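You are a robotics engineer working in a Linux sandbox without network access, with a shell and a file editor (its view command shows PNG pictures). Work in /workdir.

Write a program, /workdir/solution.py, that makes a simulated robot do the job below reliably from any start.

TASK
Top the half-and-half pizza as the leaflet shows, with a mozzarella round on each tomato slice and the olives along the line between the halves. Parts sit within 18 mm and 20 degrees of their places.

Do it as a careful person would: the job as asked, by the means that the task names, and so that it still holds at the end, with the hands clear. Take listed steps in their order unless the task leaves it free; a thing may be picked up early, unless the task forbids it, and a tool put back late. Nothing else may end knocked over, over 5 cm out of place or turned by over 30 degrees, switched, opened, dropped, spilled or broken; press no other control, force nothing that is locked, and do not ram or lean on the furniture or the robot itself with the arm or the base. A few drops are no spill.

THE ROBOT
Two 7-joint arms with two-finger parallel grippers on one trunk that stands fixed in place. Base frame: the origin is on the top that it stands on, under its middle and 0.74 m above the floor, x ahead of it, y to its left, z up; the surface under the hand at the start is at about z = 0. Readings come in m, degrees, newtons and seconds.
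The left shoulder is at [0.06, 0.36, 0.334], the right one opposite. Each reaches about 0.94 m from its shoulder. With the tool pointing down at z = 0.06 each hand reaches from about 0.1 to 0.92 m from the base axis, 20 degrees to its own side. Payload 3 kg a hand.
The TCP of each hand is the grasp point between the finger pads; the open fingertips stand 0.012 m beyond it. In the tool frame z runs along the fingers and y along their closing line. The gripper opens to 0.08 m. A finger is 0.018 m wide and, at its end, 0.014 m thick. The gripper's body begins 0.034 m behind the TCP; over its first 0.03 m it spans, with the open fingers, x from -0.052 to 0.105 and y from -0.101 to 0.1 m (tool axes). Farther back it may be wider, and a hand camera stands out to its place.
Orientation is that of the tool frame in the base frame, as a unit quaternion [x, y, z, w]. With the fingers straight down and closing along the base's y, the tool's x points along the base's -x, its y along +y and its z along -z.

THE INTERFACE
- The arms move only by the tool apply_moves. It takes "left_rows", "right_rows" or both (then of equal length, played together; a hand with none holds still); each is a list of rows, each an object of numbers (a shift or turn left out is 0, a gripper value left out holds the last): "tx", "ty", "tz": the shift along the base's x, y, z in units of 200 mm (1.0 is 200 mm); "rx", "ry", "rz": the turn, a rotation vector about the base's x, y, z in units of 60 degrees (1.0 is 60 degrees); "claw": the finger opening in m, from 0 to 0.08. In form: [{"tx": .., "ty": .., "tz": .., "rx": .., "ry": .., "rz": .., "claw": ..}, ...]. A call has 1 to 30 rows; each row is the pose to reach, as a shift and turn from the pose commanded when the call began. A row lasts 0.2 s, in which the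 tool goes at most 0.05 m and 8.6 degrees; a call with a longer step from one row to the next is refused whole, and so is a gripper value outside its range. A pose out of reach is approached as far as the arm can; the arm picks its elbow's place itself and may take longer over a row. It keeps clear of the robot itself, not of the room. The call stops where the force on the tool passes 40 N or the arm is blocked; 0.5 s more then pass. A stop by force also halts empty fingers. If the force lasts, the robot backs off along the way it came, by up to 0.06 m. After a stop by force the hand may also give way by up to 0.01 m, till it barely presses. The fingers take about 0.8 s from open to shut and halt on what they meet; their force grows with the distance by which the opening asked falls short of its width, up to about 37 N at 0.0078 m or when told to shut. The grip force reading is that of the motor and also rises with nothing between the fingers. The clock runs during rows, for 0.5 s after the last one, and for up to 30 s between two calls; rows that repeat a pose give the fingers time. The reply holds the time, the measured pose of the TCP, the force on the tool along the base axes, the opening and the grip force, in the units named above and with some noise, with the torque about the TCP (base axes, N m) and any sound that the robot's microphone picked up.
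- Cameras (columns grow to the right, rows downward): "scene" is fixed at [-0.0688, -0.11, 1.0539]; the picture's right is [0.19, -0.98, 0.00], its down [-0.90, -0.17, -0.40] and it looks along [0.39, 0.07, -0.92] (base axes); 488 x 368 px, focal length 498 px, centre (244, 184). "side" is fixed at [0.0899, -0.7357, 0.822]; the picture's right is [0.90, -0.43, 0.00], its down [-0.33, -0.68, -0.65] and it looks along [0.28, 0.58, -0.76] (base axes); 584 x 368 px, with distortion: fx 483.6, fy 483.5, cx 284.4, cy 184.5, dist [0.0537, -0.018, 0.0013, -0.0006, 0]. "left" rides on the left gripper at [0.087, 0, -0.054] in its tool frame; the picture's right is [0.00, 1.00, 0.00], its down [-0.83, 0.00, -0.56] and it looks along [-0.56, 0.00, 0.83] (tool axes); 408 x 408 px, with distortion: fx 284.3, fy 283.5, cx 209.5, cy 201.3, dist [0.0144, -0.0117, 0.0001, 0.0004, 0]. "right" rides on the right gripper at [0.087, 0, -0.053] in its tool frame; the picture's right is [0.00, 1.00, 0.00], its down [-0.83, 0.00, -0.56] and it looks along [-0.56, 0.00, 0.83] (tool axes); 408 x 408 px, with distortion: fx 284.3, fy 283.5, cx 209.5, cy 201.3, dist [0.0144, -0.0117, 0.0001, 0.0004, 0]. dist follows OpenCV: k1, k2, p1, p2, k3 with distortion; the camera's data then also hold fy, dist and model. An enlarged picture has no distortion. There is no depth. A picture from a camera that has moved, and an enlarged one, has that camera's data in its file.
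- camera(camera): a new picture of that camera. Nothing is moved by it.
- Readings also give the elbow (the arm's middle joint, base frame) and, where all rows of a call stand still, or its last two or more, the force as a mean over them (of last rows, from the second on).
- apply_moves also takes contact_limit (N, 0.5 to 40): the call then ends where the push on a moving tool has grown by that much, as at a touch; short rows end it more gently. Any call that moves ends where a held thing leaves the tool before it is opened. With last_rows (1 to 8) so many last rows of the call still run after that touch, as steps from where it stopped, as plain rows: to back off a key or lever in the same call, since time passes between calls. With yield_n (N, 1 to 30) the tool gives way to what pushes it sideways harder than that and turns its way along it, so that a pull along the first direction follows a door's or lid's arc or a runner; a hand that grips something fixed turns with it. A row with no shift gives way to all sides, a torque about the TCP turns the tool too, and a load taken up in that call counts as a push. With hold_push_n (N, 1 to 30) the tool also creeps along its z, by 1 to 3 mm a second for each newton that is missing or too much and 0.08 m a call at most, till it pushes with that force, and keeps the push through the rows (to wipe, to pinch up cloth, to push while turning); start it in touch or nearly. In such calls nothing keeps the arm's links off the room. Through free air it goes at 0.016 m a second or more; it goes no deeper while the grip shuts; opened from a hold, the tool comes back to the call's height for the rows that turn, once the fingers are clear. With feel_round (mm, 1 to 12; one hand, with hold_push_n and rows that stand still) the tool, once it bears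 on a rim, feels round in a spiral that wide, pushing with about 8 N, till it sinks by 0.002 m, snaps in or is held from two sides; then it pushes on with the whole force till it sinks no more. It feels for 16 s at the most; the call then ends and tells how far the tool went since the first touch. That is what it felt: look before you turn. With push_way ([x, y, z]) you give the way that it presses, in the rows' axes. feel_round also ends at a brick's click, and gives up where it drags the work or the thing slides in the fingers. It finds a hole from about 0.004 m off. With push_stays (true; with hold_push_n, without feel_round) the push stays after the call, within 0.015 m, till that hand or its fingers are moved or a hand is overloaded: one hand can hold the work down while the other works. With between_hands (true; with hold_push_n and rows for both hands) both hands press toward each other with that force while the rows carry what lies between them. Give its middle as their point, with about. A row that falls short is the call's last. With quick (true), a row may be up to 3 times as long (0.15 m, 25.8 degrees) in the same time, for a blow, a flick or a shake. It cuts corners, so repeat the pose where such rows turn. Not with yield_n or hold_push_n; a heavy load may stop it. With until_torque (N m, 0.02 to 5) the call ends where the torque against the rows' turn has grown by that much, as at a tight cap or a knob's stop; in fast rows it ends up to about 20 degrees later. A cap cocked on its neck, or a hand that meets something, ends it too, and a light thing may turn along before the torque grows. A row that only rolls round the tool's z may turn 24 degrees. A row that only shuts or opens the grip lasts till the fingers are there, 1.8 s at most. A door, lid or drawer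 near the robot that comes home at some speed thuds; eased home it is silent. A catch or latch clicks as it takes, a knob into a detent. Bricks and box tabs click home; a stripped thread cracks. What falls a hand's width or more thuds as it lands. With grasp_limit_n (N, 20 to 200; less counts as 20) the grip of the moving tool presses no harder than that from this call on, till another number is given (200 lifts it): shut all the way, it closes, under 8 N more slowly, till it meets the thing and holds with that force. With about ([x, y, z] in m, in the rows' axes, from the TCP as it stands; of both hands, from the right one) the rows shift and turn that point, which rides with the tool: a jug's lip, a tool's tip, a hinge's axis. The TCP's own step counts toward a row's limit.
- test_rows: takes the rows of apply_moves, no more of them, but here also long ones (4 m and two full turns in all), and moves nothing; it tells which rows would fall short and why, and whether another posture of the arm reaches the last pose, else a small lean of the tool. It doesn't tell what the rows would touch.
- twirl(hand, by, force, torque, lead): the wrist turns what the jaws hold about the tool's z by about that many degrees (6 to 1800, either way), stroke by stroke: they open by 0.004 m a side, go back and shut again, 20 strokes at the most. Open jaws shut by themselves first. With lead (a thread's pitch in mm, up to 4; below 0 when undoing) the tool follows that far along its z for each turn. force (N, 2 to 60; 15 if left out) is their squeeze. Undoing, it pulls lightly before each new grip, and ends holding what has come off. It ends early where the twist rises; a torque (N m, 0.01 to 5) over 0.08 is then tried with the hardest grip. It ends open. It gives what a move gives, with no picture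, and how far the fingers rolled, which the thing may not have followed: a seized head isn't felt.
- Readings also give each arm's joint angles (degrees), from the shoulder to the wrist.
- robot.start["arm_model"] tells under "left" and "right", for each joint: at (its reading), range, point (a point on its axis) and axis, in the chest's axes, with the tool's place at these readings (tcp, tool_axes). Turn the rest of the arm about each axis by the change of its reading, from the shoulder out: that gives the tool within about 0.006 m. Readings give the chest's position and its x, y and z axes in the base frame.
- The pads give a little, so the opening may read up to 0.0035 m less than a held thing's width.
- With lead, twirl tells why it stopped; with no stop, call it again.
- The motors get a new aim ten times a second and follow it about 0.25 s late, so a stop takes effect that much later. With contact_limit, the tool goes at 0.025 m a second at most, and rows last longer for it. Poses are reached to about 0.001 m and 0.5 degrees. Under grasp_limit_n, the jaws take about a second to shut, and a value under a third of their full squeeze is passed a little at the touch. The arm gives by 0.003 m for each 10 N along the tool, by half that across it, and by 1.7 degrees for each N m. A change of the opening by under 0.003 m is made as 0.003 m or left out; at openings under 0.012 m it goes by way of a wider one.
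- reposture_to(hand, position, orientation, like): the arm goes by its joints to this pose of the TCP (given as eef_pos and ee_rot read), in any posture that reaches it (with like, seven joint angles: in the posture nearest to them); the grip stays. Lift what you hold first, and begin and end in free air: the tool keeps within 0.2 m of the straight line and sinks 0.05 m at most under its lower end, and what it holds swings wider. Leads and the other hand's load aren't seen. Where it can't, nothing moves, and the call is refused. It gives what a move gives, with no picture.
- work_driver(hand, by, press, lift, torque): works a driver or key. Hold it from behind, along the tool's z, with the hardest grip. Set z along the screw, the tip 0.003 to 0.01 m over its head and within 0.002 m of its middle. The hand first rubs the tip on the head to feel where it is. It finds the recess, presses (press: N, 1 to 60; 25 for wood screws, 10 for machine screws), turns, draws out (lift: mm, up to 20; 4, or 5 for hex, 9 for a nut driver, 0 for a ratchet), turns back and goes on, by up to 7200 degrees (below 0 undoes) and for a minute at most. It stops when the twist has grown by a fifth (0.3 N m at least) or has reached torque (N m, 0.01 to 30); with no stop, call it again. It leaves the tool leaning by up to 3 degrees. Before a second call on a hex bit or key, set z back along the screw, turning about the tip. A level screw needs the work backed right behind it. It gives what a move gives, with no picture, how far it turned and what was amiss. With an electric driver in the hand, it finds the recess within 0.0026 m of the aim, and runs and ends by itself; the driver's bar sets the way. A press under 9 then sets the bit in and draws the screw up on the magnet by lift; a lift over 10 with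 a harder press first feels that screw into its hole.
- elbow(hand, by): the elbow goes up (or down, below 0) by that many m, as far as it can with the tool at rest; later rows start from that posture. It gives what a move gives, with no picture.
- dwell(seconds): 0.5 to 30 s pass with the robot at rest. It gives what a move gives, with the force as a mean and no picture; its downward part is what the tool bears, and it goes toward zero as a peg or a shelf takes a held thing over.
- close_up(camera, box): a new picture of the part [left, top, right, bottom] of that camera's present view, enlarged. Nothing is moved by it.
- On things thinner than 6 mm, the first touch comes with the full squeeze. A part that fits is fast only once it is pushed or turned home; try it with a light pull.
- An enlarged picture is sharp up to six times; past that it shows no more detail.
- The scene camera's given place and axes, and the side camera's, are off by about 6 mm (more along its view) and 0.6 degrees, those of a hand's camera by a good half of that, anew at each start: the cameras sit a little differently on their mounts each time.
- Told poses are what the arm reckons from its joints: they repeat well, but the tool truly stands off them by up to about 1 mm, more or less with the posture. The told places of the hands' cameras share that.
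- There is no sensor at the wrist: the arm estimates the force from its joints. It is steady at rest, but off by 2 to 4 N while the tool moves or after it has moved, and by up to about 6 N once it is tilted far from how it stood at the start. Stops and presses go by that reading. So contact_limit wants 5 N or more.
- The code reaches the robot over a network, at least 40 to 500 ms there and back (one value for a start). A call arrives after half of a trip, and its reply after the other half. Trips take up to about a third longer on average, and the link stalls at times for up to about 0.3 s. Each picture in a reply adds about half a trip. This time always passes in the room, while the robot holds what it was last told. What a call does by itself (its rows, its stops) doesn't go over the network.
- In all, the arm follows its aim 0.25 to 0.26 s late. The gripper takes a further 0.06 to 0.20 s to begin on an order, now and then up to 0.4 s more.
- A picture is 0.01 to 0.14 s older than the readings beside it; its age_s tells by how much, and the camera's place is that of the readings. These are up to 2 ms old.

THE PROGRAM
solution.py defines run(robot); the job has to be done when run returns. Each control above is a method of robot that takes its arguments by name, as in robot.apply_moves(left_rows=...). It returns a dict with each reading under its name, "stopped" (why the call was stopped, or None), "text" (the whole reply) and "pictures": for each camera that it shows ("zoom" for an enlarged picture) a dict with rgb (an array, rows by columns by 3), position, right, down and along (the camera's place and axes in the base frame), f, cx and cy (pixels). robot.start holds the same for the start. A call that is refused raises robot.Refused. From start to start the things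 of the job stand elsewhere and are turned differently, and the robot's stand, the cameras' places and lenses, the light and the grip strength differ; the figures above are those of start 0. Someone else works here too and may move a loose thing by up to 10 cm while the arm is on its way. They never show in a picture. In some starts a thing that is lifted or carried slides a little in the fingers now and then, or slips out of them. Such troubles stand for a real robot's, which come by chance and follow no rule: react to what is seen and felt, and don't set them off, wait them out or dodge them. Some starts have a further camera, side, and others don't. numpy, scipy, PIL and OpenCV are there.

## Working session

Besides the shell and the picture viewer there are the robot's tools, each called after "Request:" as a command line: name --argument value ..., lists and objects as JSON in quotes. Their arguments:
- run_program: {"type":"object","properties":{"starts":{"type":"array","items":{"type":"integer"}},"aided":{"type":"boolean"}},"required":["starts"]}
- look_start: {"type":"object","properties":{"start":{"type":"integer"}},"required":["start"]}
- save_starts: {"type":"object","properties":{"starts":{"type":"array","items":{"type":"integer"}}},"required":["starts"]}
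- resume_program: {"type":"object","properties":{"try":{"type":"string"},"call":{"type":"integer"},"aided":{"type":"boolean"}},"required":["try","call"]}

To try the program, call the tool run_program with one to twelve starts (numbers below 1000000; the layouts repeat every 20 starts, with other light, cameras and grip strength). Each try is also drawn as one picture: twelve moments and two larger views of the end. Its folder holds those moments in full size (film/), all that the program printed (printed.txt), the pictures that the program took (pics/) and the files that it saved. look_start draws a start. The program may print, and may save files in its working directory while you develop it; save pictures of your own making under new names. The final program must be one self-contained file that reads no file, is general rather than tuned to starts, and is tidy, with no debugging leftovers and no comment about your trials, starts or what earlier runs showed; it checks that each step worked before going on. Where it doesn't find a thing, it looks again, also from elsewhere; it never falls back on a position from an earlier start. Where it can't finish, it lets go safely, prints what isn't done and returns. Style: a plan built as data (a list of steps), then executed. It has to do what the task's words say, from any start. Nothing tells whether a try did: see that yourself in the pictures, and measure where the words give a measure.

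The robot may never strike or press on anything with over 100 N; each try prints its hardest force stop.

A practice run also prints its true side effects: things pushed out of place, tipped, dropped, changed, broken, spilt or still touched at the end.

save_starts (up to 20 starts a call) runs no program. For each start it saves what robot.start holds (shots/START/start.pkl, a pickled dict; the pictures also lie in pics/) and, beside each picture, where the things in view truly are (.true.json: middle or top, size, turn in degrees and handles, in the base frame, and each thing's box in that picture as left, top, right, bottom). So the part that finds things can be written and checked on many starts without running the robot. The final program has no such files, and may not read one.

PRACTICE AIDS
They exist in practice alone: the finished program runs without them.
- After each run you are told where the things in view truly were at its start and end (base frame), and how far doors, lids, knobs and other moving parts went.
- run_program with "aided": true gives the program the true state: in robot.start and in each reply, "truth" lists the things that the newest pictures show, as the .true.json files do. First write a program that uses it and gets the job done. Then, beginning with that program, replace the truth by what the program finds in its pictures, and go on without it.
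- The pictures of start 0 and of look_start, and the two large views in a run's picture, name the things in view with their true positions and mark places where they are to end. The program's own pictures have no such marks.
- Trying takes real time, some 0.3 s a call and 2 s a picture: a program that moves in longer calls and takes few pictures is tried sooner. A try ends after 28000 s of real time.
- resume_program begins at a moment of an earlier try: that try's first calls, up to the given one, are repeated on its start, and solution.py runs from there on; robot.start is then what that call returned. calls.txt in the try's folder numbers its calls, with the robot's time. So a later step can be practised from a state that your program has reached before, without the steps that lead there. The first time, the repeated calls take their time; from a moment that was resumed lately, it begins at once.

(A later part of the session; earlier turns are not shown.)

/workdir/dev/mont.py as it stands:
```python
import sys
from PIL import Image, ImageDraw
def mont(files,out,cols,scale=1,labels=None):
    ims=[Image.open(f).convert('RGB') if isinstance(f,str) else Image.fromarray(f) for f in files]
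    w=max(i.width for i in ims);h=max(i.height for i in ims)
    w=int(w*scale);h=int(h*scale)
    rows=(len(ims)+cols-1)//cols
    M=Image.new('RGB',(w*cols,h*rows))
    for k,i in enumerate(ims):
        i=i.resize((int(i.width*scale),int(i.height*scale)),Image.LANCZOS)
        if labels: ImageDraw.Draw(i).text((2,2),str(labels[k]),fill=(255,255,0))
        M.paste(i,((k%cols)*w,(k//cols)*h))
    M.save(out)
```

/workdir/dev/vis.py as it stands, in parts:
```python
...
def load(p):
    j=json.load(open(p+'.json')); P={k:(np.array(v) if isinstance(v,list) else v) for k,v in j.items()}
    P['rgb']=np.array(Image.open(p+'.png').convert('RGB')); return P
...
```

View /workdir/runs/012_start16/film.png

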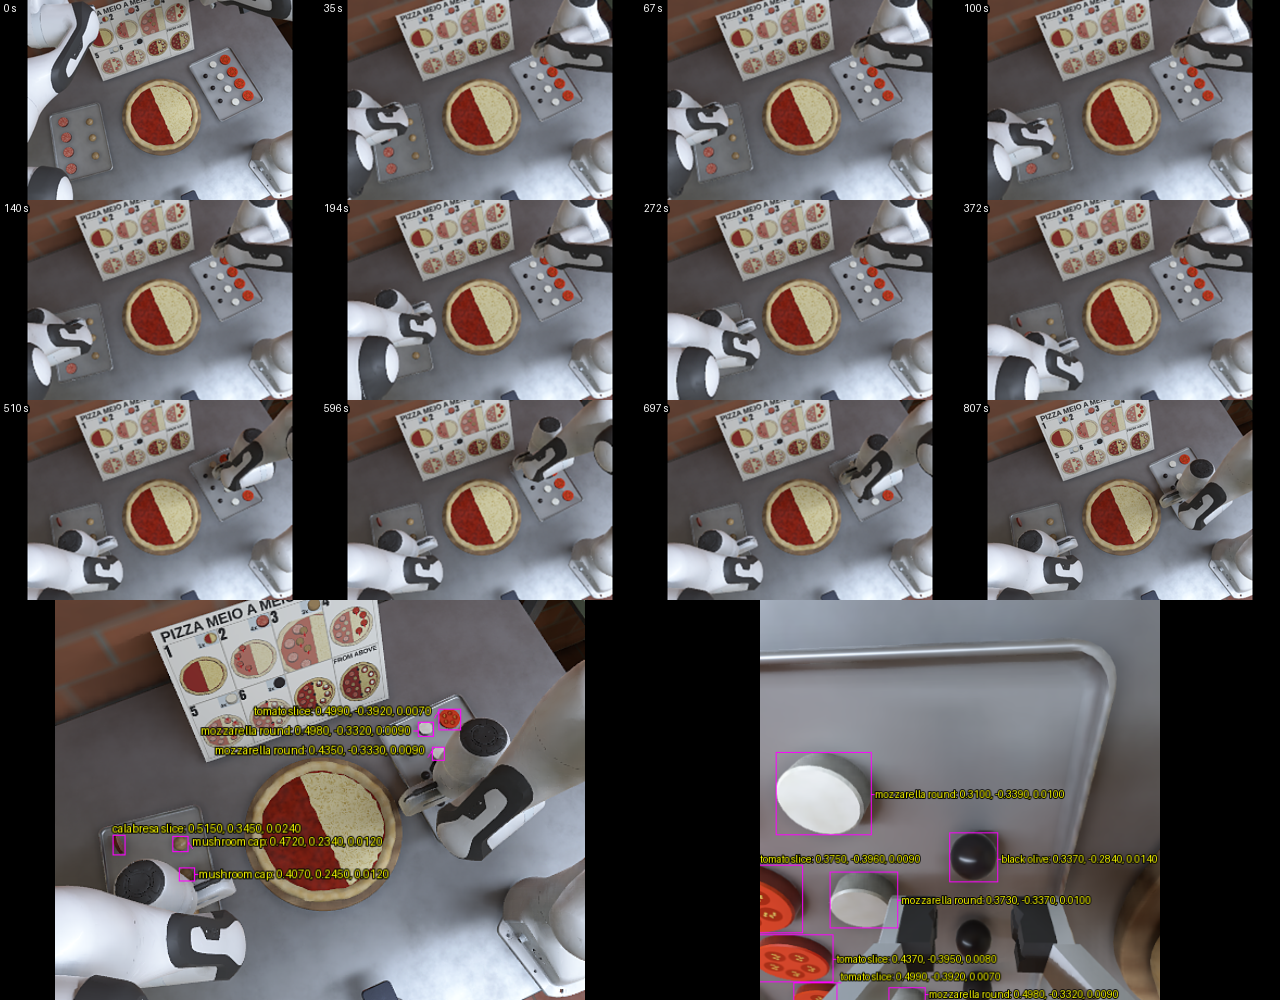

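```bash
cd /workdir; ls runs/012_start16 | head -30; python3 -c "
import pickle
L=pickle.load(open('runs/012_start16/log.pkl','rb'))
for l in L[:70]:
    print(l[0],l[1],l[2],l[3],l[4],'%.1f'%l[5],'|%.1f %.1f %d'%l[6],'|%.1f %.1f %d'%l[7],l[8])
"; head -40 runs/012_start16/calls.txt; grep -n -i "stop" runs/012_start16/calls.txt | head -30
```

```text
calls.txt
film
film.png
log.pkl
pics
printed.txt
solution.py
cala 0 0.6 4 -0.0015 4.1 |-0.5 1.4 0 |-0.5 1.3 0 11
cala 0 0.9 3 0.0 3.5 |-0.5 0.2 0 |-0.5 0.1 0 None
cala 0 0.8 6 0.0 6.4 |-0.5 0.1 0 |-0.5 0.1 0 None
cala 0 0.5 6 0.0015 6.4 |-0.5 0.1 0 |-0.5 0.0 0 None
cala 0 0.5 6 0.0 6.4 |-0.5 0.1 0 |-0.5 0.1 0 0
cala 0 0.6 4 0.0015 4.3 |-0.5 0.1 0 |-0.5 0.1 0 None
cala 0 0.3 3 -0.0015 3.9 |-0.1 0.7 0 |-0.3 0.0 0 None
cala 0 0.8 6 0.0015 5.8 |-1.4 0.1 0 |-1.4 0.1 0 None
cala 0 0.8 3 0.0015 2.6 |-1.4 0.0 0 |-1.4 0.0 0 15
cala 0 0.8 3 0.0 2.6 |-1.4 0.1 0 |-1.4 0.1 0 None
cala 0 0.3 4 -0.0015 3.7 |-0.3 0.0 0 |-0.3 0.1 0 None
cala 0 0.3 4 0.0015 3.7 |-0.3 0.1 0 |-0.3 0.0 0 None
cala 0 0.9 3 0.0015 2.6 |-1.4 0.1 0 |-1.4 0.0 0 15
cala 0 0.5 3 -0.0015 2.6 |-0.3 0.0 0 |-0.3 0.1 0 None
cala 0 0.3 3 0.0015 2.6 |-0.3 0.1 0 |-0.3 0.1 0 None
cala 0 0.6 3 -0.0015 2.6 |-0.3 0.1 0 |-0.3 0.2 0 None
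cala 1 0.8 6 0.0 5.8 |-0.9 0.8 0 |-0.9 0.8 0 11
cala 1 0.8 3 0.0015 3.0 |-0.9 0.3 0 |-0.9 0.0 0 None
cala 1 0.9 3 -0.0015 3.0 |-0.9 0.1 0 |-0.9 0.1 0 None
cala 1 0.3 3 -0.0015 3.0 |-0.1 0.0 0 |-0.1 0.0 0 None
cala 1 0.6 4 0.0 4.1 |-0.9 0.1 0 |-0.9 0.2 0 0
cala 1 0.3 4 0.0015 4.1 |-0.1 0.0 0 |-0.1 0.0 0 None
cala 1 0.6 6 0.0015 6.0 |-0.9 0.0 0 |-0.9 0.0 0 None
cala 1 0.7 6 -0.0015 6.0 |-0.9 0.0 0 |-0.9 0.0 0 None
cala 1 0.6 3 -0.0015 3.0 |-0.9 0.0 0 |-0.9 0.0 0 0
cala 1 0.7 6 0.0015 6.0 |-0.9 0.1 0 |-0.9 0.0 0 None
cala 1 0.6 3 0.0015 3.0 |-0.9 0.1 0 |-0.9 0.1 0 None
cala 1 0.7 6 -0.0015 6.2 |-0.9 0.0 0 |-0.9 0.0 0 None
cala 1 0.5 4 -0.0015 4.1 |-0.9 0.1 0 |-0.9 0.1 0 15
cala 1 0.5 4 -0.0015 4.1 |-0.9 0.0 0 |-0.9 0.0 0 None
cala 1 0.7 4 -0.0015 4.1 |-0.9 0.0 0 |-0.9 0.0 0 None
cala 1 0.7 6 -0.0015 6.2 |-0.9 0.1 0 |-0.9 0.1 0 None
mush 0 0.3 3 0.0015 3.1 |0.2 0.1 0 |0.2 0.0 0 0
mush 0 0.8 3 -0.0015 3.1 |-0.7 0.6 0 |-0.7 0.7 0 None
mush 0 0.8 6 -0.0015 6.5 |-0.4 0.6 0 |-0.4 0.5 0 None
mush 0 0.5 4 -0.0015 4.6 |-0.4 0.1 0 |-0.4 0.2 0 None
mush 0 0.6 3 0.0015 3.5 |-0.4 0.0 0 |-0.4 0.1 0 0
mush 0 0.3 3 -0.0015 3.5 |-0.4 0.0 0 |-0.4 0.0 0 None
mush 0 0.8 6 -0.0015 6.5 |-0.4 0.0 0 |-0.4 0.1 0 None
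mush 0 0.9 3 0.0015 3.5 |-0.4 0.1 0 |-0.4 0.1 0 None
mush 0 0.7 3 -0.0015 3.5 |-0.4 0.2 0 |-0.4 0.1 0 0
mush 0 0.3 6 0.0015 6.5 |-0.4 0.1 0 |-0.4 0.0 0 None
mush 0 0.5 6 0.0015 6.5 |-0.4 0.0 0 |-0.4 0.0 0 None
mush 0 0.9 6 0.0 6.5 |-0.4 0.0 0 |-0.4 0.1 0 None
mush 0 0.6 3 -0.0015 3.5 |-0.4 0.0 0 |-0.4 0.0 0 0
mush 0 0.7 6 -0.0015 6.5 |-0.4 0.1 0 |-0.4 0.1 0 None
mush 0 0.9 6 -0.0015 6.5 |-0.4 0.0 0 |-0.4 0.0 0 None
mush 0 0.3 3 0.0015 3.5 |-0.4 0.0 0 |-0.4 0.2 0 None
mush 1 0.6 6 -0.0015 6.5 |-0.2 1.0 0 |-0.2 1.4 0 12
mush 1 0.6 4 0.0015 3.8 |0.0 0.3 0 |0.0 0.4 0 None
mush 1 0.9 3 0.0015 2.9 |-0.7 1.0 0 |-0.7 1.0 0 None
mush 1 0.8 4 -0.0015 4.4 |-0.4 0.7 0 |-0.4 1.0 0 None
mush 1 0.9 6 0.0015 5.4 |-1.9 4.4 0 |-1.9 4.0 0 11
mush 1 0.9 3 0.0015 3.1 |-0.7 0.6 0 |-0.7 1.4 0 None
mush 1 0.5 3 -0.0015 3.3 |-0.4 0.6 0 |-0.4 0.2 0 None
mush 1 0.8 6 0.0 5.7 |-1.9 3.7 0 |-1.9 4.2 0 None
mush 1 0.9 6 0.0 6.1 |-0.7 1.2 0 |-0.7 0.5 0 12
mush 1 0.3 6 -0.0015 6.3 |-0.4 0.5 0 |-0.4 0.3 0 None
mush 1 0.6 3 0.0 2.5 |-0.4 0.3 0 |-0.4 0.1 0 None
mush 1 0.6 6 0.0 5.7 |-0.4 0.1 0 |-0.4 0.1 0 None
mush 1 0.3 6 -0.0015 5.7 |-0.4 0.0 0 |-0.4 0.0 0 0
mush 1 0.5 4 0.0015 3.5 |-0.4 0.0 0 |-0.4 0.1 0 None
mush 1 0.7 3 0.0015 2.5 |-0.4 0.0 0 |-0.4 0.1 0 None
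mush 1 0.5 4 0.0015 3.5 |-0.4 0.0 0 |-0.4 0.1 0 None
mush 2 0.7 3 0.0015 2.5 |-0.4 0.1 0 |-0.4 0.1 0 0
mush 2 0.7 6 0.0015 5.7 |-0.4 0.1 0 |-0.4 0.0 0 None
mush 2 0.3 6 0.0015 5.7 |-0.4 0.1 0 |-0.4 0.0 0 None
mush 2 0.7 3 0.0015 2.5 |-0.4 0.0 0 |-0.4 0.1 0 None
mush 2 0.9 6 0.0 5.7 |-1.1 0.7 0 |-1.1 1.5 0 11
mush 2 0.7 3 -0.0015 2.9 |-1.1 0.4 0 |-1.1 0.5 0 None
1 2.3 s apply_moves
2 4.1 s apply_moves
3 4.1 s camera
4 4.9 s apply_moves
5 6.3 s apply_moves
6 7.5 s apply_moves
7 8.3 s apply_moves
8 9.3 s apply_moves
9 10.0 s apply_moves
10 10.1 s camera
11 10.9 s apply_moves
12 12.2 s apply_moves
13 12.9 s apply_moves
14 18.5 s apply_moves
15 19.2 s apply_moves
16 20.0 s apply_moves
17 21.0 s apply_moves
18 21.7 s apply_moves
19 22.9 s apply_moves
20 23.6 s apply_moves
21 24.4 s apply_moves
22 25.4 s apply_moves
23 26.1 s apply_moves
24 27.1 s apply_moves
25 27.9 s apply_moves
26 28.6 s apply_moves
27 29.6 s apply_moves
28 30.3 s apply_moves
29 31.3 s apply_moves
30 32.0 s apply_moves
31 32.1 s camera
32 32.9 s apply_moves
33 33.9 s apply_moves
34 34.6 s apply_moves
35 35.6 s apply_moves
36 36.3 s apply_moves
37 37.1 s apply_moves
38 39.2 s apply_moves
39 40.0 s apply_moves
40 40.9 s apply_moves
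```

```bash
cd /workdir; python3 -c "
import pickle
L=pickle.load(open('runs/012_start16/log.pkl','rb'))
for l in L[70:]:
    print(l[0],l[1],l[2],l[3],l[4],'%.1f'%l[5],'|%.1f %.1f %d'%l[6],'|%.1f %.1f %d'%l[7],l[8])
"; ls runs/012_start16/pics | grep png | head -70; cd dev; python3 -c "
from mont import mont
import glob
f=sorted(glob.glob('../runs/012_start16/pics/*_left.png'))[1:21]
mont(f,'m1.png',5,0.7,[x.split('/')[-1] for x in f])"
```

```text
mush 2 0.5 4 -0.0015 4.0 |-1.1 0.1 0 |-0.9 0.1 0 None
mush 2 0.7 6 0.0 6.1 |-1.1 0.1 0 |-1.1 0.0 0 None
mush 2 0.8 6 0.0 6.1 |-1.1 0.1 0 |-1.1 0.1 0 0
mush 2 0.5 3 0.0 2.9 |-1.1 0.1 0 |-1.1 0.1 0 None
mush 2 0.5 3 -0.0015 2.9 |-1.1 0.1 0 |-1.1 0.1 0 None
mush 2 0.5 6 -0.0015 6.1 |-1.1 0.0 0 |-1.1 0.1 0 None
mush 2 0.5 6 -0.0015 6.1 |-1.1 0.0 0 |-1.1 0.0 0 0
mush 2 0.3 3 0.0015 2.9 |0.0 0.0 0 |0.0 0.1 0 None
mush 2 0.3 4 0.0015 4.0 |0.0 0.1 0 |0.0 0.1 0 None
mush 2 0.7 4 0.0015 4.0 |-1.1 0.1 0 |-1.1 0.0 0 None
toma 0 0.5 4 0.0015 4.0 |0.0 0.0 0 |0.0 0.1 0 0
toma 0 0.9 6 -0.0015 6.1 |-1.1 0.0 0 |-1.1 0.1 0 None
toma 0 0.7 4 0.0 4.0 |-1.1 0.1 0 |-1.1 0.1 0 None
toma 0 0.6 4 0.0015 4.0 |-1.1 0.1 0 |-1.1 0.1 0 None
toma 0 0.3 3 0.0 2.9 |0.0 0.0 0 |0.0 0.0 0 -2
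toma 0 0.5 4 0.0 4.0 |0.0 0.1 0 |0.0 0.1 0 None
toma 0 0.5 3 -0.0015 2.9 |0.0 0.0 0 |0.0 0.0 0 None
toma 0 0.5 6 0.0015 5.9 |0.0 0.1 0 |0.0 0.1 0 None
toma 0 0.3 6 -0.0015 5.9 |0.0 0.0 0 |0.0 0.0 0 -2
toma 0 0.8 3 -0.0015 2.9 |-1.1 0.1 0 |-1.1 0.1 0 None
toma 0 0.8 6 -0.0015 5.9 |-1.1 0.1 0 |-1.1 0.0 0 None
toma 0 0.7 4 -0.0015 4.0 |-1.1 0.0 0 |-1.1 0.1 0 None
toma 0 0.9 6 0.0015 5.9 |-1.1 0.1 0 |-1.1 0.0 0 -2
toma 0 0.7 4 0.0 4.0 |-1.1 0.0 0 |-1.1 0.0 0 None
toma 0 0.3 4 0.0015 4.0 |0.0 0.0 0 |0.0 0.0 0 None
toma 0 0.5 3 0.0 2.9 |0.0 0.0 0 |0.0 0.0 0 None
toma 1 0.9 4 0.0 4.0 |-0.6 1.7 0 |-0.6 1.4 0 12
toma 1 0.8 6 0.0 6.3 |-0.6 0.2 0 |-0.6 0.1 0 None
toma 1 0.9 6 -0.0015 6.3 |-0.6 0.1 0 |-0.6 0.2 0 None
toma 1 0.7 6 0.0 6.3 |-0.6 0.0 0 |-0.6 0.0 0 None
toma 1 0.3 6 0.0015 6.3 |-0.6 0.0 0 |-0.6 0.0 0 0
toma 1 0.6 6 0.0 6.3 |-0.6 0.0 0 |-0.6 0.1 0 None
toma 1 0.7 6 -0.0015 6.3 |-0.6 0.1 0 |-0.6 0.0 0 None
toma 1 0.3 6 -0.0015 6.3 |-0.6 0.1 0 |-0.6 0.1 0 None
toma 1 0.8 3 -0.0015 3.3 |-0.6 0.0 0 |-0.6 0.1 0 -1
toma 1 0.6 6 0.0 6.3 |-0.6 0.1 0 |-0.6 0.2 0 None
toma 1 0.3 6 0.0015 6.3 |-0.6 0.1 0 |-0.6 0.1 0 None
toma 1 0.6 6 -0.0015 6.3 |-0.6 0.1 0 |-0.6 0.0 0 None
toma 1 0.3 4 -0.0015 4.4 |-0.6 0.0 0 |-0.6 0.2 0 -1
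toma 1 0.8 4 0.0015 4.6 |0.0 0.5 0 |-0.4 0.1 0 None
toma 1 0.7 3 0.0 2.5 |-0.4 0.1 0 |-0.4 0.1 0 None
toma 1 0.6 6 -0.0015 5.7 |-0.4 0.0 0 |-0.4 0.1 0 None
mozz 0 0.9 3 0.0 2.5 |-1.9 4.6 0 |-1.9 4.4 0 12
mozz 0 0.9 6 -0.0015 6.1 |-0.6 0.7 0 |-0.6 1.2 0 None
mozz 0 0.8 4 -0.0015 3.6 |-0.6 0.2 0 |-0.6 0.0 0 None
mozz 0 0.7 4 0.0015 3.6 |-0.6 0.0 0 |-0.6 0.0 0 None
mozz 0 0.6 4 -0.0015 3.6 |-0.6 0.2 0 |-0.6 0.0 0 0
mozz 0 0.7 3 0.0 2.5 |-0.6 0.0 0 |-0.6 0.1 0 None
mozz 0 0.5 4 0.0015 4.4 |-0.6 0.0 0 |-0.6 0.1 0 None
mozz 0 0.9 6 0.0 6.5 |-0.6 0.1 0 |-0.6 0.1 0 None
mozz 0 0.7 6 -0.0015 6.5 |-0.6 0.1 0 |-0.6 0.1 0 0
mozz 0 0.6 6 0.0 6.5 |-0.6 0.0 0 |-0.6 0.1 0 None
mozz 0 0.6 6 0.0015 6.5 |-0.6 0.0 0 |-0.6 0.1 0 None
mozz 0 0.3 6 0.0 6.5 |-0.6 0.0 0 |-0.6 0.1 0 None
mozz 0 0.6 6 0.0015 6.5 |-0.6 0.0 0 |-0.6 0.0 0 0
mozz 0 0.5 3 -0.0015 2.5 |-0.6 0.0 0 |-0.6 0.0 0 None
mozz 0 0.5 4 0.0 4.4 |-0.6 0.1 0 |-0.6 0.1 0 None
mozz 0 0.8 6 0.0015 6.5 |-0.6 0.0 0 |-0.6 0.1 0 None
mozz 1 0.6 4 -0.0015 3.6 |-0.6 0.0 0 |-0.6 0.0 0 0
mozz 1 0.8 4 0.0 3.6 |-0.6 0.1 0 |-0.6 0.0 0 None
mozz 1 0.3 4 0.0015 3.6 |-0.6 0.1 0 |-0.6 0.0 0 None
mozz 1 0.6 6 0.0015 5.5 |-0.6 0.0 0 |-0.6 0.2 0 None
mozz 1 0.8 3 0.0015 2.5 |-0.6 0.0 0 |-0.6 0.2 0 0
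mozz 1 0.5 3 0.0015 2.5 |-0.6 0.1 0 |-0.6 0.0 0 None
mozz 1 0.3 4 -0.0015 3.6 |-0.6 0.0 0 |-0.6 0.0 0 None
mozz 1 0.8 4 0.0015 3.6 |-0.6 0.1 0 |-0.6 0.0 0 None
mozz 1 0.5 6 0.0 5.5 |-0.6 0.1 0 |-0.6 0.1 0 -1
mozz 1 0.8 3 0.0015 2.5 |-0.6 0.1 0 |-0.6 0.1 0 None
mozz 1 0.5 3 0.0015 2.5 |-0.6 0.1 0 |-0.6 0.0 0 None
mozz 1 0.8 6 0.0 5.5 |-0.6 0.1 0 |-0.6 0.1 0 None
mozz 1 0.7 3 -0.0015 2.5 |-0.6 0.0 0 |-0.6 0.0 0 -1
mozz 1 0.9 4 0.0015 3.6 |-0.6 0.0 0 |-0.6 0.1 0 None
mozz 1 0.7 6 0.0 5.5 |-0.6 0.0 0 |-0.6 0.0 0 None
mozz 1 0.7 6 0.0015 5.5 |-0.6 0.0 0 |-0.6 0.1 0 None
blac 0 0.7 3 -0.0015 2.5 |-0.3 0.6 0 |-0.3 0.4 0 12
blac 0 0.5 4 -0.0015 3.7 |-0.3 0.5 0 |-0.3 0.2 0 None
blac 0 0.6 4 0.0015 3.7 |-0.3 0.2 0 |-0.3 0.0 0 None
blac 0 0.3 3 -0.0015 2.9 |-0.3 0.1 0 |-0.3 0.1 0 None
blac 0 0.8 3 -0.0015 2.9 |-0.9 1.0 0 |-0.9 0.8 0 12
blac 0 0.7 6 0.0 6.0 |-0.9 0.3 0 |-0.9 0.1 0 None
blac 0 0.8 6 -0.0015 6.2 |-0.9 0.0 0 |-0.9 0.2 0 None
blac 0 0.5 4 0.0 4.1 |-0.9 0.1 0 |-0.9 0.0 0 None
blac 0 0.3 3 0.0015 3.1 |-0.9 0.0 0 |-0.9 0.0 0 0
blac 0 0.5 6 0.0 6.2 |-0.9 0.1 0 |-0.9 0.1 0 None
blac 0 0.7 4 0.0 4.1 |-0.9 0.0 0 |-0.9 0.0 0 None
blac 0 0.6 6 -0.0015 6.2 |-0.9 0.1 0 |-0.9 0.0 0 None
blac 0 0.5 6 0.0 6.2 |-0.9 0.0 0 |-0.9 0.1 0 0
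blac 0 0.8 4 -0.0015 4.1 |-0.9 0.1 0 |-0.9 0.2 0 None
blac 0 0.7 6 0.0015 6.2 |-0.9 0.2 0 |-0.9 0.0 0 None
blac 0 0.9 6 0.0 6.2 |-0.9 0.1 0 |-0.9 0.2 0 None
000_left.png
000_right.png
000_scene.png
000_side.png
003_left.png
011_left.png
036_left.png
061_left.png
085_left.png
108_left.png
116_left.png
140_left.png
164_left.png
188_left.png
210_left.png
217_left.png
240_left.png
263_left.png
285_left.png
307_left.png
314_left.png
337_left.png
359_left.png
382_left.png
402_left.png
410_left.png
432_left.png
454_left.png
476_left.png
496_right.png
504_right.png
526_right.png
547_right.png
569_right.png
590_right.png
597_right.png
619_right.png
640_right.png
662_right.png
683_right.png
690_right.png
712_right.png
733_right.png
755_right.png
775_right.png
782_right.png
804_right.png
825_right.png
847_right.png
867_right.png
874_right.png
896_right.png
918_right.png
939_right.png
```

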